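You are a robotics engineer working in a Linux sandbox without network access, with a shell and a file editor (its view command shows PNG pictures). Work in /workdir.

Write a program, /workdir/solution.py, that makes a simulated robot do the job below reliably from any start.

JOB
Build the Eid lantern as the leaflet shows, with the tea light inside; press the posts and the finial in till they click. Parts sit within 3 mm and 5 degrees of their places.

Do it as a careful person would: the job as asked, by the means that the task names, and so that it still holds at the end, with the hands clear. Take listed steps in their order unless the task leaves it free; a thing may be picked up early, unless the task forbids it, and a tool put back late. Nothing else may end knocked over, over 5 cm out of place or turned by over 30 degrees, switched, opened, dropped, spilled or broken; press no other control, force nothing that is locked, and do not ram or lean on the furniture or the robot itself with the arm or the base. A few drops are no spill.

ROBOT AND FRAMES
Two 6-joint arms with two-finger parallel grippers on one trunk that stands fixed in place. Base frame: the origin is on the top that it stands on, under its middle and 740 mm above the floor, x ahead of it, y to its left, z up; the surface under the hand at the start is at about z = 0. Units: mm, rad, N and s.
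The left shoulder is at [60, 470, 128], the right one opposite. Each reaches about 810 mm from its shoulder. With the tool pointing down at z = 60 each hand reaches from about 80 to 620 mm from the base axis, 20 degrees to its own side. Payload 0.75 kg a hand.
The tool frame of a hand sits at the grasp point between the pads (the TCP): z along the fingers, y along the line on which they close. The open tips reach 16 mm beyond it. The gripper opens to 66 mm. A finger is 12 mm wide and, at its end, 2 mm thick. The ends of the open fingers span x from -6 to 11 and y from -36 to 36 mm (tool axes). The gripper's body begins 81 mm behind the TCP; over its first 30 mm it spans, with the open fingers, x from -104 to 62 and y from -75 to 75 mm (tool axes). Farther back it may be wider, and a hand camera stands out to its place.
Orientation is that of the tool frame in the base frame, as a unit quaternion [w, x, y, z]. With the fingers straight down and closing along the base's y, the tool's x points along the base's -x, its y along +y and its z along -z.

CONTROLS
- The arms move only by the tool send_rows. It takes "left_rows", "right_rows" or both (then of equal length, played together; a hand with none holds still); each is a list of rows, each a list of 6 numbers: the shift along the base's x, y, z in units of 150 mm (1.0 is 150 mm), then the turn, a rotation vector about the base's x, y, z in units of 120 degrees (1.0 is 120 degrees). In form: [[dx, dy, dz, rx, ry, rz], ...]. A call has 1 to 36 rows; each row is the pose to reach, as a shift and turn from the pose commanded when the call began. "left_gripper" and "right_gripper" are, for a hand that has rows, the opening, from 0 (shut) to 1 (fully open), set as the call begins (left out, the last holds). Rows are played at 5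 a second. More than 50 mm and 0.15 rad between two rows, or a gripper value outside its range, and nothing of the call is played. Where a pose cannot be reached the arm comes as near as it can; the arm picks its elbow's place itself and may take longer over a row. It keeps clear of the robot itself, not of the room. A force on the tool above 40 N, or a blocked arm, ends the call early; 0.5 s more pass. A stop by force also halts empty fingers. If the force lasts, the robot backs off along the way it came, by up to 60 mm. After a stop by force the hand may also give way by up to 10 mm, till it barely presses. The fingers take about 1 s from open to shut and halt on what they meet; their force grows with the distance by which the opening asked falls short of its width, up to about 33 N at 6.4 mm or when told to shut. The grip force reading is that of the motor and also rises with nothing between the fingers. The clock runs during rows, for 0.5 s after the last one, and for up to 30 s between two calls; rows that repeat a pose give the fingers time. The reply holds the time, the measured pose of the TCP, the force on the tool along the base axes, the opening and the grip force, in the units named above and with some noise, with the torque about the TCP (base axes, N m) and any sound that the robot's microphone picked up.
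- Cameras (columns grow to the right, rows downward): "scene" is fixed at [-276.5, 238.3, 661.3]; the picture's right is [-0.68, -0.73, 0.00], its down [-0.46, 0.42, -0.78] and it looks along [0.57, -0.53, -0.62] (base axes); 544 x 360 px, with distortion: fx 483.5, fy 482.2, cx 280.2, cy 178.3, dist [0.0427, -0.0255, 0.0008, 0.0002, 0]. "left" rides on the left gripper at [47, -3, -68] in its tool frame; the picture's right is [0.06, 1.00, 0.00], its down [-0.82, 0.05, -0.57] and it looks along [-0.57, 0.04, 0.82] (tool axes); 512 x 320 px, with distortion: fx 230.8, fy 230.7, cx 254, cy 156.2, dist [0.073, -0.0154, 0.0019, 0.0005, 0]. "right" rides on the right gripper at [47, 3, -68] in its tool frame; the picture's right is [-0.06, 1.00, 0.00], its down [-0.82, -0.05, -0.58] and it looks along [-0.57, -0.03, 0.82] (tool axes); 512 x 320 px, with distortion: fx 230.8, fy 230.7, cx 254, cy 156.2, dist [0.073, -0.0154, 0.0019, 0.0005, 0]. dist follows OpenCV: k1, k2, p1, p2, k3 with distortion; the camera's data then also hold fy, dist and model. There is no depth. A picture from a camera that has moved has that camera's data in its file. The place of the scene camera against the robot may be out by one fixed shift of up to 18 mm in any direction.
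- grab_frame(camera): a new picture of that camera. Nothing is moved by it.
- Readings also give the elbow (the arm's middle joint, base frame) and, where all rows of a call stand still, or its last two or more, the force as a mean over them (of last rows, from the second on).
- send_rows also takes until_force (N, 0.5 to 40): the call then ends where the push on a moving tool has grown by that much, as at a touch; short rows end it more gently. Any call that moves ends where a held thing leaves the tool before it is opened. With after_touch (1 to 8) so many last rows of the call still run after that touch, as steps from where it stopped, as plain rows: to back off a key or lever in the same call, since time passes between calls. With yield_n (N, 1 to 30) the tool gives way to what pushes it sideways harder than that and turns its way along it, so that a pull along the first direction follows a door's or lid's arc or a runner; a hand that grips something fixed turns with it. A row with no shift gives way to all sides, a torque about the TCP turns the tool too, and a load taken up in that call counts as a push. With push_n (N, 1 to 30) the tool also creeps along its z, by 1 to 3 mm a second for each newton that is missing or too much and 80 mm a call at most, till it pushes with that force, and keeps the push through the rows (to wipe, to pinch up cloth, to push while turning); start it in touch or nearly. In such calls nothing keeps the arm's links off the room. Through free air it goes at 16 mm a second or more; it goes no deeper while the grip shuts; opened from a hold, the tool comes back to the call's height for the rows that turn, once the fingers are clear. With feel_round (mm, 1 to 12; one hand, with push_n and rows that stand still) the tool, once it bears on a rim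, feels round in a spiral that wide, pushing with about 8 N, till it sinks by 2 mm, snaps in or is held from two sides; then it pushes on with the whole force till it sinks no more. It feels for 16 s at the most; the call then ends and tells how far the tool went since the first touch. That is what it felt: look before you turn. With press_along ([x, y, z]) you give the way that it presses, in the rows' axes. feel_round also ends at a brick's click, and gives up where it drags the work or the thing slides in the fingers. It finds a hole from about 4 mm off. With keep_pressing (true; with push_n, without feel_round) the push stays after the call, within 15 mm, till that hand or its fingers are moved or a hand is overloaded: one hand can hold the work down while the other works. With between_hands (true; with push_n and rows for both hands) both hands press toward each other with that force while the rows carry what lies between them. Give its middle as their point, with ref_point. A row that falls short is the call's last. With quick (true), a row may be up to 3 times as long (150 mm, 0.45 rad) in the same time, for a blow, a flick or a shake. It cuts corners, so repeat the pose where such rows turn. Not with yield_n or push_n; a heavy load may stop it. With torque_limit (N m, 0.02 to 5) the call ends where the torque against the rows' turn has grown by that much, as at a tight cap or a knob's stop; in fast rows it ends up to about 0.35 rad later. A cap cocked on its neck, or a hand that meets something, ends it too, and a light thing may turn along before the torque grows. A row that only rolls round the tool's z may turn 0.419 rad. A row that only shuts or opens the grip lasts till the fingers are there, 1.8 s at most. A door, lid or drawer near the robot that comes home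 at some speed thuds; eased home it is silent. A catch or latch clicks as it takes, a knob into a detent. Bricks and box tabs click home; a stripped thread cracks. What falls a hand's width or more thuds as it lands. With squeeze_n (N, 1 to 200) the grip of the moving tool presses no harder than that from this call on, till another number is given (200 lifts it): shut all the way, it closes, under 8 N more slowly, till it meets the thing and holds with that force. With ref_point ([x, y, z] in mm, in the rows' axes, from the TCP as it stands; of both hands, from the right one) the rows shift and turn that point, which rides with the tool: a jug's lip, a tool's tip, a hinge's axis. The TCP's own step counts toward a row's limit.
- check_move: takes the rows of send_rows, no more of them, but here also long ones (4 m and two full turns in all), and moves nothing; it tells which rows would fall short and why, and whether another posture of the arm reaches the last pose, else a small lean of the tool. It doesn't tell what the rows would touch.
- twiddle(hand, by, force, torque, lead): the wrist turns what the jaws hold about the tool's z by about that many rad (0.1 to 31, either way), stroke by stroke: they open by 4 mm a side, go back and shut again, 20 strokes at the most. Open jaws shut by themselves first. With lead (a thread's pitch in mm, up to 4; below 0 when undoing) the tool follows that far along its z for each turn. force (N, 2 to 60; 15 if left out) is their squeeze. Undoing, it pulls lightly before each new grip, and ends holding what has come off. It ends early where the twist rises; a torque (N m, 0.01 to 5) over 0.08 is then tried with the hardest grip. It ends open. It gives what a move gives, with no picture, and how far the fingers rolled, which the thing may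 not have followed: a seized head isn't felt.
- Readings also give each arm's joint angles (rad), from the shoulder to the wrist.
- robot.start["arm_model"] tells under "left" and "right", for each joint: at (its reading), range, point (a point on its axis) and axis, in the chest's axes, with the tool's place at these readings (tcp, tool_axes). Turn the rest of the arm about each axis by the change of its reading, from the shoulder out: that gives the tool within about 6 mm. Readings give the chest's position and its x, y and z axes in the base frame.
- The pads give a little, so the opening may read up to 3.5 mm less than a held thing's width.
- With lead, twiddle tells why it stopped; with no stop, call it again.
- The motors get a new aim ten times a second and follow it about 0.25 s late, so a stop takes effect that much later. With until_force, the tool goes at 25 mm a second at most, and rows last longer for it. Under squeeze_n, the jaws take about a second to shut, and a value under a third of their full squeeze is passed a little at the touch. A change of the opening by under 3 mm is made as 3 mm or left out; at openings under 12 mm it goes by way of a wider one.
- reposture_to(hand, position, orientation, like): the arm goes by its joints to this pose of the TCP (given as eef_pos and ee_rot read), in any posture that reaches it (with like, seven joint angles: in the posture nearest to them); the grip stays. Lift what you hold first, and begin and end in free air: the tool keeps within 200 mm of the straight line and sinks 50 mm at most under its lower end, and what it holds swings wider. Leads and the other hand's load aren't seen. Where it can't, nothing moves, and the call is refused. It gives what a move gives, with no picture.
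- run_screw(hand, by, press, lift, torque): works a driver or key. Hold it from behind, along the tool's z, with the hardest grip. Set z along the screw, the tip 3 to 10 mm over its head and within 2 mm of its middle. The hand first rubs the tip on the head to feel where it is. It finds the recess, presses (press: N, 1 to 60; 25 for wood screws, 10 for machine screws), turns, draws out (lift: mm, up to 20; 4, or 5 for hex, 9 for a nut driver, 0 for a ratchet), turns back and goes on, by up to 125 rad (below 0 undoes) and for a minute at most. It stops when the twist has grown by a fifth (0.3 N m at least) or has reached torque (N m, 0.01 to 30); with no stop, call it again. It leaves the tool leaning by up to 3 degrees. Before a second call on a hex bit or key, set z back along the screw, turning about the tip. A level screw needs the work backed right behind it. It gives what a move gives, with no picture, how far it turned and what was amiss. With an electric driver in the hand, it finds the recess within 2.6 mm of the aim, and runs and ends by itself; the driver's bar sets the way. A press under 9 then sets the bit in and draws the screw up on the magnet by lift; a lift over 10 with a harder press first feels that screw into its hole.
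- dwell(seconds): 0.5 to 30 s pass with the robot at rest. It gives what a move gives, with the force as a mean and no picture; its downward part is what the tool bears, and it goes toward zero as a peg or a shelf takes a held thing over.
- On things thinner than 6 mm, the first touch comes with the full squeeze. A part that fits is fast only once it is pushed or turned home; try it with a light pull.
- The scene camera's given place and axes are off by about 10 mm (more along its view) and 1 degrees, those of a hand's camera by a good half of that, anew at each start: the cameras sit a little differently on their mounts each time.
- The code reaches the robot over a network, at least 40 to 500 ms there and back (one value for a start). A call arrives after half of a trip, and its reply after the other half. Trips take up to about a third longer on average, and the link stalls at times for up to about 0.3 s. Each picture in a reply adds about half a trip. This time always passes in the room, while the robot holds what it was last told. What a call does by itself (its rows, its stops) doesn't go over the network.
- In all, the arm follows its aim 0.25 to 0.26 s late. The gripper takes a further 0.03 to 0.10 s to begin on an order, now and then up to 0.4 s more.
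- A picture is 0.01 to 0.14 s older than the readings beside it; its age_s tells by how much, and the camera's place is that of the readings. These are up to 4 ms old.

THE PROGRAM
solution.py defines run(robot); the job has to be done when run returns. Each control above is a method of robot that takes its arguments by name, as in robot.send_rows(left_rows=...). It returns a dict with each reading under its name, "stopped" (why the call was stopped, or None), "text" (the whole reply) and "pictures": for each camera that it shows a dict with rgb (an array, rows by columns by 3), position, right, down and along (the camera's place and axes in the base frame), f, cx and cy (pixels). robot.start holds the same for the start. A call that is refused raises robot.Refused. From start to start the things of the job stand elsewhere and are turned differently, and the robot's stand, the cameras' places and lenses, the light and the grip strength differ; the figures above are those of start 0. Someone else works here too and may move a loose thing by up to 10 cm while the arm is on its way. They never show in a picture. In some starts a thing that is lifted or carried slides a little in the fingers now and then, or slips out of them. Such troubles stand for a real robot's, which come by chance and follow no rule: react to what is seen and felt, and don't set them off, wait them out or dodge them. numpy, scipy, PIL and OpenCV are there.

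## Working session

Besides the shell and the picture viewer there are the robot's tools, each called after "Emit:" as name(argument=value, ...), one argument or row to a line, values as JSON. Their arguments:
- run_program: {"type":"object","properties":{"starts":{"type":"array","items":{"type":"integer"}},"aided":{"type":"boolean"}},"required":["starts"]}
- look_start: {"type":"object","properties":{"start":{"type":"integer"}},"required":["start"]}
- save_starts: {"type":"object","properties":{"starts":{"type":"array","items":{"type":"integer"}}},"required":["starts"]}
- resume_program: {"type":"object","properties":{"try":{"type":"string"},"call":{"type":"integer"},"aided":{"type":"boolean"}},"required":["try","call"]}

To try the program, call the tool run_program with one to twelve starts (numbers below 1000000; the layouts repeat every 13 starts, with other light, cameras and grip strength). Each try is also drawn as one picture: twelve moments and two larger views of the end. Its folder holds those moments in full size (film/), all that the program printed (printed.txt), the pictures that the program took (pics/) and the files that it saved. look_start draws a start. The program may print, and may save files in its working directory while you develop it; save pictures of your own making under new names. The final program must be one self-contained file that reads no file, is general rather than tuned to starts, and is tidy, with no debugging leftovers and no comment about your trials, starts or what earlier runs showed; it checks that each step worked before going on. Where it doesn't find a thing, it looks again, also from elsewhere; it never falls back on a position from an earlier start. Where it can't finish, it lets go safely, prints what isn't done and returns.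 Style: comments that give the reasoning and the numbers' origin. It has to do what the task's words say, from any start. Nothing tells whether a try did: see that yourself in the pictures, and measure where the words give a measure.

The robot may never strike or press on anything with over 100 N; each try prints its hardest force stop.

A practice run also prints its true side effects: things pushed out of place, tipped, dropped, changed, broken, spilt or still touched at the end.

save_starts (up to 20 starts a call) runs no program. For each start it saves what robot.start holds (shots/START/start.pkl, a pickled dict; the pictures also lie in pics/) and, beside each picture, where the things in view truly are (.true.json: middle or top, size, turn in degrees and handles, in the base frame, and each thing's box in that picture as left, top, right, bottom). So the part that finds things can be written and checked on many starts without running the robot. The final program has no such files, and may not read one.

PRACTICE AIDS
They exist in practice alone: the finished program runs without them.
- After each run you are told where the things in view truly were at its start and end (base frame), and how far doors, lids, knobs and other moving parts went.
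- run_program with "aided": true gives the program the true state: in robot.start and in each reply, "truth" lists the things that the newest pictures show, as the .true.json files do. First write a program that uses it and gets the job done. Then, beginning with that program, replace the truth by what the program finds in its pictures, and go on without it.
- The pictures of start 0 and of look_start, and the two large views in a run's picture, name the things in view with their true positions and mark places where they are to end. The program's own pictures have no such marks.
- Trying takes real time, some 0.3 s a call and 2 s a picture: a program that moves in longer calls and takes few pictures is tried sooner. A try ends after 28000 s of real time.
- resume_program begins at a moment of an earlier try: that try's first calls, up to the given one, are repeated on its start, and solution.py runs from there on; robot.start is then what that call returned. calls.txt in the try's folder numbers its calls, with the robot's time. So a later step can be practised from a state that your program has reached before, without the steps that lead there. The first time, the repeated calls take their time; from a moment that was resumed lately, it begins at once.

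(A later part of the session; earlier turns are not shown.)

```bash
cd /workdir && cat src/b_vision.py src/c_shapes.py
```

```text
# ---------------------------------------------------------------- pictures and colours

# Colours as (log R/G, log B/G) in a picture balanced on the table top, with how far they stray
# between light and shade. Hue survives shading far better than brightness does.
TABLE_HUE = np.array([0.10, -0.215])
COLOURS = {
    "table": (TABLE_HUE, (0.06, 0.06)),
    "gold": ((0.25, -0.85), (0.13, 0.27)),
    "green": ((-0.52, -0.20), (0.20, 0.16)),
    "purple": ((0.42, 0.70), (0.20, 0.28)),
    "felt": ((-0.07, 0.13), (0.07, 0.11)),
    "wood": ((0.25, -0.33), (0.10, 0.15)),
    "white": ((0.01, -0.04), (0.045, 0.075)),
    "card": ((0.06, -0.13), (0.10, 0.14)),
    "black": ((0.01, -0.02), (0.15, 0.2)),
    "any": ((0.0, 0.0), (1e3, 1e3)),
}
COLOUR_NAMES = list(COLOURS)
ANY, BLACK, CARD = (COLOUR_NAMES.index(n) for n in ("any", "black", "card"))
HUE_MEAN = np.array([COLOURS[n][0] for n in COLOUR_NAMES])
HUE_SPREAD = np.array([COLOURS[n][1] for n in COLOUR_NAMES])


def hue(rgb):
    """Log colour ratios; the offset of 4 grey levels keeps the grain of dark pixels from ruling."""
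    logs = np.log(rgb + 4.0)
    return np.stack([logs[..., 0] - logs[..., 1], logs[..., 2] - logs[..., 1]], -1)


def likeness(rgb, colour):
    """0 to 1: how well pixels fit a colour (an index, or an array of them that broadcasts)."""
    like = np.exp(-0.5 * (((hue(rgb) - HUE_MEAN[colour]) / HUE_SPREAD[colour]) ** 2).sum(-1))
    dark, light = np.clip((95 - rgb.max(-1)) / 35, 0, 1), np.clip((rgb.max(-1) - 40) / 30, 0, 1)
    return like * np.where(colour == BLACK, dark, np.where(colour == CARD, light, 1))


def table_gains(pictures):
    """Channel gains that give the table top, the commonest bright warm hue, its standard colour."""
    pixels = np.vstack([cv2.blur(rgb, (5, 5))[:110:3, ::3].reshape(-1, 3) for rgb in pictures]).astype(float)
    hues = hue(pixels)
    near = (pixels[:, 1] > 80) & (np.abs(hues - TABLE_HUE) < (0.17, 0.15)).all(1)
    if near.sum() < 200:
        return np.ones(3)
    centre = np.median(hues[near], 0)
    for _ in range(6):
        inner = near & (np.abs(hues - centre) < 0.06).all(1)
        if inner.sum() > 50:
            centre = hues[inner].mean(0)
    red, blue = np.exp(TABLE_HUE - centre)
    return np.array([red, 1, blue]) * np.clip(150 / np.median(pixels[near, 1]), 0.7, 1.4)


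class Picture:
    """One picture with its lens. `read` is the camera's pose as the robot gives it."""

    def __init__(self, data, gains=1.0):
        self.rgb = (data["rgb"] * gains).astype(np.float32)
        self.size = np.array(self.rgb.shape[1::-1])
        self.focal = np.array([data["f"], data.get("fy", data["f"])])
        self.centre = np.array([data["cx"], data["cy"]])
        self.dist = np.array(data.get("dist", np.zeros(5)), float)
        axes = np.array([data["right"], data["down"], data["along"]]).T
        self.read = pose(Rotation.from_matrix(axes).as_matrix(), data["position"])
        self._maps = {}

    def project(self, points):
        """Camera-frame points to pixels. Far outside the view the lens polynomial is held still."""
        xy = points[..., :2] / np.maximum(points[..., 2:], 1.0)
        x, y = xy[..., 0], xy[..., 1]
        r2 = np.minimum(x * x + y * y, 2.5)
        k1, k2, p1, p2, k3 = self.dist
        radial = 1 + r2 * (k1 + r2 * (k2 + r2 * k3))
        xs, ys = np.clip(x, -2, 2), np.clip(y, -2, 2)
        bent = np.stack([x * radial + 2 * p1 * xs * ys + p2 * (r2 + 2 * xs * xs),
                         y * radial + p1 * (r2 + 2 * ys * ys) + 2 * p2 * xs * ys], -1)
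        return bent * self.focal + self.centre

    def rays(self, pixels):
        """Pixels to camera-frame directions with z = 1."""
        K = np.array([[self.focal[0], 0, self.centre[0]], [0, self.focal[1], self.centre[1]], [0, 0, 1]])
        xy = cv2.undistortPoints(np.array(pixels, float).reshape(-1, 1, 2), K, self.dist)[:, 0]
        return np.c_[xy, np.ones(len(xy))]

    def inside(self, pixels, margin=0):
        return ((pixels >= margin) & (pixels <= self.size - 1 - margin)).all(-1)

    def sample(self, pixels, image=None):
        image = self.rgb if image is None else image
        grid = pixels.reshape(pixels.shape[0], -1, 2).astype(np.float32)
        out = cv2.remap(image, grid, None, cv2.INTER_LINEAR, borderMode=cv2.BORDER_REPLICATE)
        return out.reshape(pixels.shape[:-1] + image.shape[2:])

    def map(self, colour):
        """The likeness of every pixel to a named colour."""
        if colour not in self._maps:
            smooth = cv2.GaussianBlur(self.rgb, (0, 0), 0.8)
            # Grey has the hue of white, but is darker than the table (150) even where white is shaded.
            bright = np.clip((smooth[..., 1] - 80) / 50, 0, 1) if colour == "white" else 1
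            self._maps[colour] = (bright * likeness(smooth, COLOUR_NAMES.index(colour))).astype(np.float32)
        return self._maps[colour]


# ---------------------------------------------------------------- shapes: edges to look for, solids that hide

class Shape:
    """A rigid thing. Each edge has two sides, each a face's (normal, way across the face, colour).

    `rest` is how it lies on a level top, and it looks the same when turned there by `repeats`. By colours
    alone that can be mistaken for any of `mixups`. Its edges are looked at every `step` px, and it counts
    as seen where `least_share` of them are."""

    def __init__(self, least_share=0.5, step=3.0):
        self.least_share, self.step = least_share, step
        self.edges, self.solids, self.corners, self.patches = [], [], np.zeros((0, 3)), []
        self.rest, self.repeats, self.mixups = np.eye(4), 2 * np.pi, []
        self._table = self._cloud = None

    def solid(self, points):
        """A convex block that hides what lies behind it."""
        points = np.array(points, float)
        self.solids.append((np.unique(ConvexHull(points).equations.round(4), axis=0), points))
        self.corners = np.vstack([self.corners, points])
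        return self

    def mesh(self, faces, creases=False):
        """Edges from (corners, colour) faces, anticlockwise from outside. An edge between two faces of one
        colour counts only as an outline, unless it is sharp and `creases` says that shading shows it."""
        sides = {}
        for corners, colour in faces:
            corners = np.array(corners, float)
            normal = unit(np.cross(corners - corners[0], np.roll(corners, -1, 0) - corners[0]).sum(0))
            for a, b in zip(corners, np.roll(corners, -1, 0)):
                key = tuple(sorted([tuple(a.round(3)), tuple(b.round(3))]))
                way = unit(np.cross(normal, b - a))
                sides.setdefault(key, []).append((normal, way * ((corners - a) @ way).max(), colour))
        for (a, b), both in sides.items():
            if len(both) == 2 and a != b:
                shaded = creases and both[0][0] @ both[1][0] < 0.85
                self.edges.append((a, b, both[0], both[1], shaded or both[0][2] != both[1][2]))
        return self

    def stack(self, rings, colours, hides=True, creases=False):
        """A body through rings of corners, from the bottom up. `colours` names the bottom, each band
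        and the top; a bottom or top named None is left open, so that its rim is not looked for."""
        rings = [np.array(r, float) for r in rings]
        faces = [(rings[0][::-1], colours[0]), (rings[-1], colours[-1])]
        for low, high, colour in zip(rings, rings[1:], colours[1:]):
            n = len(low)
            faces += [([low[i], low[(i + 1) % n], high[(i + 1) % n], high[i]], colour) for i in range(n)]
            if hides and abs(high - low)[:, 2].max() > 0:
                self.solid(np.vstack([low, high]))
        return self.mesh([f for f in faces if f[1]], creases)

    def line(self, a, b, normal, way, colour, other="any"):
        """A border on a flat face: `colour` lies on the side that `way` points to."""
        normal, way = np.array(normal, float), 10 * unit(np.array(way, float))
        self.edges.append((a, b, (normal, way, colour), (normal, -way, other), True))
        return self

    def patch(self, colour, points, weight=1.0):
        """Level points that show this colour from above as it rests; with a weight below 0, that do not."""
        self.patches.append((colour, np.array(points, float), weight))
        return self

    def lying(self, repeats, rest=None, mixups=()):
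        self.repeats, self.rest, self.mixups = repeats, self.rest if rest is None else rest, list(mixups)
        return self

    def table(self):
        if self._table is None:
            t = {"a": [e[0] for e in self.edges], "b": [e[1] for e in self.edges],
                 "normal": [(e[2][0], e[3][0]) for e in self.edges],
                 "way": [(e[2][1], e[3][1]) for e in self.edges],
                 "colour": [[COLOUR_NAMES.index(side[2]) for side in e[2:4]] for e in self.edges],
                 "crease": [e[4] for e in self.edges]}
            self._table = {k: np.array(v) for k, v in t.items()}
        return self._table

    def cloud(self):
        """Points some 7 mm apart on all edges and level tops, which stand for the shape as an obstacle."""
        if self._cloud is None:
            points = [border(e[:2], 7) for e in self.edges]
            for planes, corners in self.solids:
                (x0, y0, _), (x1, y1, z) = corners.min(0), corners.max(0)
                top = np.array([(x, y, z) for x in np.arange(x0, x1, 7) for y in np.arange(y0, y1, 7)])
                points.append(top[(top @ planes[:, :3].T + planes[:, 3]).max(1) < 0.1])
            points = np.vstack(points)
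            self._cloud = points[np.unique(np.round(points / 4), axis=0, return_index=True)[1]]
        return self._cloud

    def distance(self, points):
        """How near points (own frame) come to the solids; too little near corners, never too much."""
        return min((points @ planes[:, :3].T + planes[:, 3]).max(1).min(initial=99) for planes, _ in self.solids)

    def hides(self, eye, points, margin):
        """Which points (own frame) lie behind this shape, grown by `margin` mm, as seen from `eye`."""
        hidden = np.zeros(len(points), bool)
        ray = points - eye
        for planes, _ in self.solids:
            height = planes[:, :3] @ eye + planes[:, 3] - margin
            rate = ray @ planes[:, :3].T
            t = -height / np.where(np.abs(rate) < 1e-9, 1e-9, rate)
            enter = np.where(rate < 0, t, 0).max(1)
            hidden |= enter < np.where(rate >= 0, t, 1).min(1).clip(max=1)
        return hidden


def square(half, z, half_y=None, at=(0, 0)):
    half_y = half if half_y is None else half_y
    return [(at[0] + sx * half, at[1] + sy * half_y, z) for sx, sy in ((-1, -1), (1, -1), (1, 1), (-1, 1))]


def circle(radius, z, n=24):
    angles = np.arange(n) * 2 * np.pi / n
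    radius *= 1 + (1 - np.cos(np.pi / n)) / 2  # corners outside by as much as the flats are inside
    return np.c_[radius * np.cos(angles), radius * np.sin(angles), np.full(n, float(z))]


def border(corners, step=9.0):
    """Points along the sides of a polygon."""
    corners = np.array(corners, float)
    return np.vstack([np.linspace(a, b, int(np.linalg.norm(b - a) / step) + 1, endpoint=False)
                      for a, b in zip(corners, np.roll(corners, -1, 0))])


class Marks:
    """Points on the edges of one shape that show in one picture."""

    def __init__(self, picture, shape, T, others):
        t = shape.table()
        eye = inv(T)[:3, 3]
        sight = unit(eye - (t["a"] + t["b"]) / 2)
        facing = np.einsum("ejk,ek->ej", t["normal"], sight)
        shows = facing > 0
        both = shows.all(1)
        edge = np.flatnonzero(shows.any(1) & (~both | t["crease"]))
        ends = picture.project(apply(T, np.stack([t["a"][edge], t["b"][edge]])))
        count = np.clip(np.linalg.norm(ends[1] - ends[0], axis=1) / shape.step + 0.5, 1, 70).astype(int)
        # Only a card's corners tell where it is within its own plane, so each of them counts six times.
        corner = (t["colour"][edge] == CARD).all(1)
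        along = [[0.5] * 6 if c else (np.arange(n) + 0.5) / n for n, c in zip(count, corner)]
        edge, along = np.repeat(edge, [len(a) for a in along]), np.concatenate(along or [[]])[:, None]
        side = np.where(both, 0, shows[:, 1])[edge]
        points = t["a"][edge] * (1 - along) + t["b"][edge] * along
        seen = apply(T, points)
        pixel = picture.project(seen)
        tangent = unit(picture.project(apply(T, points + 0.1 * unit(t["b"] - t["a"])[edge])) - pixel)
        normal = tangent[:, ::-1] * (1, -1)
        widths = [((picture.project(apply(T, points + 0.01 * t["way"][edge, k])) - pixel) * normal).sum(1) * 100
                  for k in (side, 1 - side)]
        normal *= np.where(widths[0] > 0, -1, 1)[:, None]
        keep = (seen[:, 2] > 15) & picture.inside(pixel, 3) & ~shape.hides(eye, points, -0.25)
        # An edge is left out within 3 px of a nearer thing, whose own outline would be taken for it.
        for other, U in others:
            if keep.any():
                to_other = inv(U)
                depth = max(np.linalg.norm(apply(U, other.corners), axis=1).min(), 40)
                nearer = seen[keep] - 4 * unit(seen[keep])
                keep[keep] = ~other.hides(to_other[:3, 3], apply(to_other, nearer), 3 * depth / picture.focal[0])
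        inner, outer = t["colour"][edge, side], np.where(both[edge], t["colour"][edge, 1], ANY)
        # A side's colour is taken 2 px from the edge, but in the middle of a card's narrow rim (in half
        # pixels). The face of a card that is seen edge-on has no colour of its own to go by.
        depth = [np.where(c == CARD, np.abs(w).round().clip(2, 4), 4) for c, w in zip((inner, outer), widths)]
        if (t["colour"] == CARD).any():
            inner, outer = (np.where((c != CARD) & (np.abs(w) < 9), ANY, c) for c, w in zip((inner, outer), widths))
            keep &= (inner != ANY) | (outer != ANY)
        self.picture, self.points, self.pixel = picture, points[keep], pixel[keep]
        self.normal, self.inner, self.outer = normal[keep], inner[keep], outer[keep]
        self.depth = [d[keep, None].astype(int) for d in depth]

    def search(self, reach):
        """Along each mark's normal, rate every half pixel as a step from its inner to its outer colour."""
        self.steps = np.arange(-reach - 2, reach + 2.01, 0.5)
        if not len(self.points):
            self.rating = self.peak = np.zeros((0, len(self.steps) - 8))
            self.steps = self.steps[4:-4]
            return self
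        line = self.pixel[:, None] + self.steps[None, :, None] * self.normal[:, None]
        aside = (self.normal[:, ::-1] * (1, -1))[:, None]
        profile = sum(self.picture.sample(line + k * aside) for k in (-1, 0, 1)) / 3
        slope = np.linalg.norm(profile[:, 3:] + profile[:, 2:-1] - profile[:, 1:-2] - profile[:, :-3], axis=2)
        slope = (slope[:, 1:] + slope[:, :-1]) / 4
        before, here, after = slope[:, 1:-3], slope[:, 2:-2], slope[:, 3:-1]
        rows, at = np.arange(len(profile))[:, None], np.arange(4, profile.shape[1] - 4)
        near, far = profile[rows, at - self.depth[0]], profile[rows, at + self.depth[1]]
        inner, outer = self.inner[:, None], self.outer[:, None]
        # One of the rims that meet in a card's corner may lie in deep shade.
        sides = np.array([likeness(near, inner), likeness(far, outer)])
        fits = np.where((inner == CARD) & (outer == CARD), sides.max(0), np.sqrt(sides.prod(0)))
        ends = np.where(inner == ANY, likeness(near, outer), likeness(far, inner))
        ends = np.where(inner == outer, 1, 1 - np.where(inner == CARD, 0.6, 0.8) * ends)
        self.steps = self.steps[4:-4]
        # 8 grey levels per pixel is well above the grain and below the faintest real edge.
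        self.rating = here ** 2 / (here ** 2 + 8.0 ** 2) * fits * ends * self.picture.inside(line[:, 4:-4], 2)
        self.rating *= (here >= before) & (here > after)
        self.peak = self.steps + 0.25 * (after - before) / np.maximum(2 * here - before - after, 1e-6)
        return self

    def offsets(self, T):
        return ((self.picture.project(apply(T, self.points)) - self.pixel) * self.normal).sum(1)

    def choose(self, T, width):
        """For each mark the best rated step near where pose T puts it: how far off it is, and its weight."""
        if not len(self.points):
            return np.zeros(0), np.zeros(0)
        miss = self.peak - self.offsets(T)[:, None]
        weight = self.rating / (1 + (miss / width) ** 2) ** 2
        best = np.arange(len(miss)), weight.argmax(1)
        return miss[best], weight[best]


class Fit:
    """Moves parameters till the edges of shapes lie on the edges in pictures.

    `scene(x)` lists (picture, shape, pose in the camera's frame, whether to fit it); things in one
    picture hide each other. `cov` says how far the parameters may lie from 0. Each item's edges are
    sought as far off as that allows, `reach` px at the most, and then ever nearer. After the fit,
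    `count[i]` is the number of item i's marks, `found[i]` the share of them with a matching edge, and
    `quality[i]` a finer measure, from 0 to 1, of how strong those edges are and how well they are met.
    """

    PIXEL_SIGMA = 0.6  # generous, since the errors of neighbouring marks are not independent

    def __init__(self, scene, cov, start=None, reach=20.0):
        self.x = np.zeros(len(cov)) if start is None else np.array(start, float)
        self.items, stiff = scene(self.x), np.linalg.inv(cov)
        deltas = np.minimum(np.diag(cov) ** 0.5 * 0.01, 1e-3)
        for last_round in range(9, -1, -1):
            self.marks = {i: Marks(pic, shape, T, [(o[1], o[2]) for j, o in enumerate(self.items)
                                                   if j != i and o[0] is pic and o[1].solids])
                          for i, (pic, shape, T, wanted) in enumerate(self.items) if wanted}
            slopes = self._slopes(scene, deltas)
            doubts = {i: np.sqrt(((s @ cov) * s).sum(1).max(initial=0)) for i, s in slopes.items()}
            reaches = {i: np.ceil(np.clip(3 * doubt, 2, reach)) for i, doubt in doubts.items()}
            for i, m in self.marks.items():
                m.search(reaches[i])
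            slopes = np.vstack(list(slopes.values()))
            sigma = np.concatenate([np.full(len(m.points), max(self.PIXEL_SIGMA, 0.15 * reaches[i]))
                                    for i, m in self.marks.items()])
            for narrowing in (0.8, 0.6, 0.45, 0.35):
                chosen = [m.choose(self.items[i][2], max(narrowing * reaches[i], 0.8)) for i, m in self.marks.items()]
                miss, weight = (np.concatenate(c) for c in zip(*chosen))
                weighted = slopes.T * weight / sigma ** 2
                self.cov = np.linalg.inv(weighted @ slopes + stiff)
                self.x = self.x + self.cov @ (weighted @ miss - stiff @ self.x)
                self.items = scene(self.x)
            if max(reaches.values()) <= 2 or not last_round:
                break
            reach = max(np.floor(0.55 * max(reaches.values())), 2)
        self.surprise = np.sqrt(self.x @ stiff @ self.x)
        self.count = {i: len(m.points) for i, m in self.marks.items()}
        self.found = {i: (m.choose(self.items[i][2], 1.5)[1] > 0.15).sum() / max(self.count[i], 1)
                      for i, m in self.marks.items()}
        self.quality = {i: m.choose(self.items[i][2], 0.7)[1].sum() / max(self.count[i], 1)
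                        for i, m in self.marks.items()}

    def _slopes(self, scene, deltas):
        """For each item, how far its marks move across their edges for a unit of each parameter."""
        now = {i: m.offsets(self.items[i][2]) for i, m in self.marks.items()}
        slopes = {i: np.zeros((len(offsets), len(deltas))) for i, offsets in now.items()}
        for k, delta in enumerate(np.diag(deltas)):
            items = scene(self.x + delta)
            for i, m in self.marks.items():
                if np.abs(items[i][2] - self.items[i][2]).max() > 1e-11:
                    slopes[i][:, k] = (m.offsets(items[i][2]) - now[i]) / deltas[k]
        return slopes


# ---------------------------------------------------------------- the things (mm, measured in close-up pictures)

def finger_shape(side):
    """One finger in the tool frame, with its tip's inner face on y = 0: a wedge and its wide root."""
    def points(*p):
        return np.array(p, float) * (1, side, 1)
    near, far, outer = points((9.1, -0.2, 12.9), (-0.8, -0.2, 12.9), (9.1, 1.6, 12.9))
    outer_back, far_back = points((18.6, 22.6, -35), (-18.3, 4.7, -35))
    shape = Shape().line(outer, outer_back, (1, 0, -0.3), -side * Y, "black")
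    shape.line(far, far_back, (0, -side, -0.3), X, "black").line(near, far, (0, -side, -0.3), -Z, "black")
    shape.solid(points((9, 0, 12.8), (-0.7, 0, 12.8), (9, 1.5, 12.8), (-0.7, 1.5, 12.8),
                       (19.5, 5.3, -40), (19.5, 24.6, -40), (-30, 8.3, -68), (-30, 34, -68)))
    return shape.solid(points(*[(x, y, z) for x, z in ((19.5, -40), (25, -44), (27, -54), (22, -66), (0, -66))
                                for y in (6, 27)]))


FINGERS = [(side, finger_shape(side)) for side in (1, -1)]
FINGERTIP = np.array([4.2, 0, 12.9])
# The gripper's body as the task gives it, a wider part behind it up to the wrist, and the camera.
HAND = (Shape().solid(square(83, -81, 75, (-21, 0)) + square(83, -111, 75, (-21, 0)))
        .solid(square(90, -111, 80, (-20, 0)) + square(60, -230, 60))
        .solid(square(25, -52, 25, (50, 0)) + square(25, -111, 25, (50, 0))))


def fingers_in(picture, camera_in_tool, opening, wanted=False):
    return [(picture, shape, inv(camera_in_tool) @ shift(y=side * opening / 2), wanted) for side, shape in FINGERS]


def find_mount(pictures, nominal):
    """The camera's true place on the hand, from the outline of the fully open fingers."""
    def scene(x):
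        return [item for p in pictures for item in fingers_in(p, nominal @ nudge(x), 66.0, True)]
    cov = np.diag(np.square([4, 4, 9] + [0.5 * DEG] * 3))
    fits = [Fit(scene, cov, [0, 0, ahead, 0, 0, 0], 30) for ahead in (0, -14, 14)]
    best = max(fits, key=lambda f: min(f.found.values()))
    return nominal @ nudge(best.x), min(best.found.values())


BASE_TOP, BOARD_TOP = 18.0, 8.0
SOCKETS = [shift(42 * sx, 42 * sy, BASE_TOP) for sx, sy in ((1, 1), (1, -1), (-1, 1), (-1, -1))]
POST_LENGTH, PEG_LENGTH = 100.0, 12.0
POST_TOP = BASE_TOP + POST_LENGTH
PANEL_WIDTH, PANEL_HEIGHT, PANEL_THICKNESS = 75.0, 97.0, 2.0
TEA_LIGHT_HEIGHT, RING_HEIGHT = 16.0, 4.0
COLLAR_TOP, EAVE_DEPTH, FINIAL_PEG = 62.0, 7.0, 9.8
RACK_DEPTH = 13.0
RACK_POSTS = [shift(x, y, 21) for y in (-40, -95) for x in (28, -28)]
RACK_PANELS = [shift(0, y, 8) for y in (12, 46, 80, 114)]


def base_shape():
    shape = Shape().stack([square(57, 0), square(57, BASE_TOP)], [None, "green", "green"])
    for socket in SOCKETS:
        mouth = apply(socket, square(7.1, 0))
        for a, b in zip(mouth, np.roll(mouth, -1, 0)):
            shape.line(a, b, Z, np.cross(unit(b - a), Z), "green")
    top = BASE_TOP + RING_HEIGHT
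    ring = [circle(23.1, BASE_TOP), circle(23.1, top), circle(19.8, top), circle(19.8, BASE_TOP)]
    shape.stack(ring, [None, "gold", "gold", "gold", None], hides=False)
    shape.patch("green", np.vstack([border(square(52, BASE_TOP)), circle(31, BASE_TOP)]))
    shape.patch("green", border(square(66, BASE_TOP / 2)), -1)
    return shape.patch("gold", circle(21.5, top), 0.7).patch("gold", circle(8, top), -0.5).lying(90 * DEG)


def post_shape():
    """16 mm square with a groove 3 wide and 4 deep in each face; the origin is at its shoulder."""
    face = np.array([(7.9, -7.9, 0), (7.9, -1.5, 0), (4, -1.5, 0), (4, 1.5, 0), (7.9, 1.5, 0)])
    outline = np.vstack([apply(turn(Z * k * np.pi / 2), face) for k in range(4)])
    shape = Shape(0.65).stack([outline, outline + POST_LENGTH * Z], ["gold"] * 3, hides=False)
    for half, at in [(4, (0, 0))] + [(3.2, (4.7 * sx, 4.7 * sy)) for sx in (1, -1) for sy in (1, -1)]:
        shape.solid(square(half, 0, at=at) + square(half, POST_LENGTH, at=at))
    return shape.solid(square(6.5, -PEG_LENGTH) + square(6.5, 0))


def rack_shape():
    """A felt board with two wooden blocks, one for the posts and one for the panels."""
    shape = Shape().stack([square(62.5, z, 135) for z in (0, 7.7)], [None, "wood", "felt"])
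    blocks = [(44.8, (0, -67.5)), (63.9, (0, 63))]
    for half, at in blocks:
        shape.stack([square(45.9, z, half, at) for z in (7.7, 21)], ["wood"] * 3)
    shape.patch("felt", np.vstack([border(square(55, 7.7, 129)), border(square(40, 7.7, 8, (0, -122)))]))
    shape.patch("felt", border(square(71, 4, 143)), -1)
    shape.patch("felt", np.vstack([border(square(36, 21, half - 9, at)) for half, at in blocks]), -1)
    return shape.patch("gold", np.vstack([apply(at, square(4, 50)) for at in RACK_POSTS]), 0.3)


def board_shape():
    """The felt board on which the small parts came, with a wooden holder."""
    shape = Shape(0.4).stack([square(75, z, 115) for z in (0, BOARD_TOP)], [None, "wood", "felt"])
    shape.stack([square(17.5, z, at=(40, -85)) for z in (BOARD_TOP, 20)], ["wood"] * 3)
    shape.patch("felt", border(square(69, BOARD_TOP, 109))).patch("felt", border(square(83, 4, 123)), -1)
    return shape.patch("felt", border(square(10, 20, at=(40, -85))), -0.3)


def panel_shape(colour):
    """Printed on both faces (x across, z up from its foot), with white cut edges."""
    low, high = (square(PANEL_WIDTH / 2, z, PANEL_THICKNESS / 2) for z in (0, PANEL_HEIGHT))
    walls = [([low[i], low[(i + 1) % 4], high[(i + 1) % 4], high[i]], ("card" if i % 2 else colour))
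             for i in range(4)]
    return Shape(0.3, 7.0).mesh(walls + [(low[::-1], "card"), (high, "card")], True).solid(low + high)


def tea_light_shape():
    top = TEA_LIGHT_HEIGHT
    shape = Shape().stack([circle(19, 0), circle(19, top)], ["white"] * 3, creases=True)
    flame = [circle(r, z, 12) for r, z in ((2.5, top), (4.4, 22), (4.2, 27), (0.7, 35.7))]
    shape.stack(flame, [None, "gold", "gold", "gold", None])
    shape.patch("white", np.vstack([circle(11, top), circle(15, top)])).patch("white", circle(29, top / 2), -1)
    return shape.patch("gold", circle(1.5, 25, 4), 0.3).lying(0)


def roof_shape():
    """A green pyramid with a gold collar round the finial's hole. Its gold eave fits over the posts
    like a lid, with 1.5 mm of play."""
    shape = Shape().stack([square(57, 0), square(57, 11), square(53.1, 11), square(15.5, 42.5)],
                          [None, "gold", "gold", "green", None], creases=True)
    collar = [circle(14.1, 42.5), circle(14.1, COLLAR_TOP), circle(4.2, COLLAR_TOP), circle(4.2, 52)]
    shape.stack(collar, ["green", "gold", "gold", "any", None], hides=False, creases=True)
    shape.solid(np.vstack(collar[:2]))
    shape.patch("gold", circle(9, COLLAR_TOP)).patch("gold", border(square(55, 11)), 0.5)
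    return shape.patch("green", border(square(46, 17))).patch("green", border(square(64, 11)), -1).lying(90 * DEG)


def finial_shape():
    """A round-tipped peg under a barrel, and on it a crescent in the x-z plane; the origin is at its shoulder."""
    profile = ((1.5, -9.8), (3.2, -8.4), (4, -6), (4, 0), (9, 0), (9, 13.5), (3, 16.5))
    shape = Shape(0.45).stack([circle(r, z, 20) for r, z in profile], ["gold"] * 7 + [None])
    outer = [(11.7 * np.sin(a), 28 - 11.7 * np.cos(a)) for a in np.linspace(-126, 126, 17) * DEG]
    inner = [(9 * np.sin(a), 32.8 - 9 * np.cos(a)) for a in np.linspace(-103, 103, 17) * DEG]
    # Each ring is one cut across the crescent, from horn to horn.
    cuts = [[(xo, -1.5, zo), (xo, 1.5, zo), (xi, 1.5, zi), (xi, -1.5, zi)] for (xo, zo), (xi, zi) in zip(outer, inner)]
    shape.stack(cuts, ["gold"] * 18)
    # It lies with its crescent level, toward +x and 2 degrees down.
    shape.patch("gold", [(x, y, 13) for x in (2, 7, 12) for y in (-5, 0, 5)] + [(19, y, 10) for y in (-4, 0, 4)])
    shape.patch("gold", [(x, y, 10) for x in (-5, 24, 29) for y in ((0,) if x < 0 else (-9.5, 9.5))], 0.3)
    shape.patch("gold", border(square(32, 8, 18, (12, 0))), -1.5)
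    level = pose(np.array([Y, Z, X]).T, (0, 0, 9.4))
    # After a fall the crescent may also stand on its rim, 6 degrees up.
    rest, on_rim = level @ turn(X * 2 * DEG), level @ turn(X * -6 * DEG) @ turn(Z * 90 * DEG)
    about_face = flat(22, 0, np.pi)
    return shape.lying(2 * np.pi, rest, [about_face @ rest, on_rim, about_face @ on_rim])


BASE, POST, RACK, TEA_LIGHT = base_shape(), post_shape(), rack_shape(), tea_light_shape()
BOARD, ROOF, FINIAL = board_shape(), roof_shape(), finial_shape()
PANELS = {colour: panel_shape(colour) for colour in ("purple", "green")}
```

```bash
cd /workdir && ls runs/049_start56 | head -80; ls runs/049_start56 | wc -l; ls runs/049_start56/film; sed -n 1,30p runs/049_start56/calls.txt | cut -c1-200; cat x_all.py; sed -n 278,306p src/g_job.py
```

```text
calls.txt
cp_00.pkl
cp_02.pkl
cp_03.pkl
cp_04.pkl
cp_05.pkl
cp_fail.pkl
cp_survey.pkl
film
film.png
fit_012.jpg
fit_020.jpg
fit_022.jpg
fit_029.jpg
fit_031.jpg
fit_040.jpg
fit_047.jpg
fit_049.jpg
fit_056.jpg
fit_061.jpg
fit_066.jpg
fit_071.jpg
fit_076.jpg
fit_081.jpg
fit_086.jpg
fit_091.jpg
fit_093.jpg
fit_103.jpg
fit_108.jpg
fit_110.jpg
fit_117.jpg
fit_126.jpg
fit_133.jpg
fit_135.jpg
fit_140.jpg
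fit_142.jpg
fit_147.jpg
fit_149.jpg
fit_158.jpg
fit_165.jpg
fit_167.jpg
fit_174.jpg
fit_176.jpg
fit_183.jpg
fit_187.jpg
fit_189.jpg
fit_198.jpg
fit_205.jpg
fit_207.jpg
fit_214.jpg
fit_216.jpg
fit_225.jpg
fit_232.jpg
fit_234.jpg
fit_241.jpg
fit_243.jpg
fit_252.jpg
fit_256.jpg
fit_258.jpg
fit_267.jpg
fit_271.jpg
fit_273.jpg
fit_282.jpg
fit_286.jpg
fit_288.jpg
fit_297.jpg
fit_301.jpg
fit_303.jpg
fit_312.jpg
fit_316.jpg
fit_318.jpg
fit_327.jpg
fit_331.jpg
fit_333.jpg
fit_342.jpg
fit_346.jpg
fit_358.jpg
fit_360.jpg
fit_367.jpg
fit_369.jpg
383
00_0s.png
01_60s.png
02_96s.png
03_156s.png
04_261s.png
05_362s.png
06_557s.png
07_722s.png
08_892s.png
09_1099s.png
10_1286s.png
11_1545s.png
1 3.7 s send_rows
2 5.7 s send_rows
3 6.8 s reposture_to
4 7.1 s grab_frame
5 9.9 s send_rows
6 10.2 s grab_frame
7 12.4 s send_rows
8 12.8 s grab_frame
9 15.0 s send_rows
10 15.4 s grab_frame
11 18.6 s send_rows
12 18.9 s grab_frame
13 34.2 s send_rows
14 40.4 s grab_frame
15 42.3 s grab_frame
16 44.1 s grab_frame
17 45.9 s grab_frame
18 47.7 s grab_frame
19 53.9 s send_rows
20 54.2 s grab_frame
21 57.6 s send_rows
22 58.0 s grab_frame
23 60.0 s send_rows
24 61.2 s send_rows
25 62.5 s send_rows
26 64.7 s send_rows
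27 66.8 s send_rows
28 68.5 s send_rows
29 68.8 s grab_frame
30 71.3 s send_rows
CP=[-1]
@hook(Job,'__init__')
def _(old,s,robot):
    old(s,robot); DEV['job']=s
@hook(Job,'plan')
def _(old,s):
    old(s); checkpoint(s,'survey')
@hook(Job,'do')
def _(old,s,*a):
    CP[0]+=1
    try: old(s,*a)
    except Exception:
        log(traceback.format_exc()); checkpoint(s,'fail'); raise
    checkpoint(s,'%02d'%CP[0])
@hook(Job,'survey')
def _(old,s):
    try: old(s)
    except Exception:
        log(traceback.format_exc()); raise
final_run=run
def run(robot):
    if 'RESUME' not in globals(): return final_run(Rec(robot))
    J=begin(robot,RESUME); J.robot.n=CALL; CP[0]=FIRST-1
    J.to_do=list(J.seats)[max(FIRST-2,0):]
    try:
        globals().get('prelude',lambda J:0)(J)
        if FIRST<2: CP[0]=-1; J.make_room()
        J.assemble(); print('built')
    except Exception as e:
        log(traceback.format_exc()); print('FAILED',repr(e))
    J.withdraw()
                self.travel(T)
            if not n:
                self.jostled(seat.on.root())
            missing = self.see(seat.on, self.held)
            if missing:
                return missing
        if y:
            self.travel(self.over(seat, seat.rim + 25, a) @ inv(self.held.pose))
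            self.arm.straight(self.over(seat, seat.rim + 10, a) @ inv(self.held.pose), 10)
        return []

    def enter(self, seat, opening, goal, newtons, looks=((0, 22), (0, 9)), ignore=()):
        """Lower the held part to `goal` mm above its seat and press with so many newtons; with none, it has
        to get there freely. It is in once a picture shows it clearly below the rim, or the fingertips down
        on the rim; else it is tried again, also a little aside. Returns the turn that was used."""
        arm, world, part = self.arm, self.world, self.held
        low = part.shape.corners[:, 2].min()
        # How far the pictures may be out: a panel is seen edge-on, and the finial is small and round.
        unsure = (4, 0.3) if part in self.panels else (1.2, 1.2) if part is self.finial else (0.6, 0.6)
        for aside in np.array([(0, 0), (0, 0), (0.4, 1), (-0.4, -1), (1, -0.4), (-1, 0.4), (0, 0)]) * unsure:
            ends = [self.over(seat, seat.rim, a) @ inv(part.pose) for a in seat.turns]
            k = self.best(ends, opening, self.obstacles(ignore), 2.5)
            if k is None:
                raise Trouble(f"the hand finds no way to bring the {part.name} to its place")
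            missing = self.hover(seat, seat.turns[k], looks)
            if seat.on in missing:
                self.search(seat.on.root())
            if missing:
                continue
```

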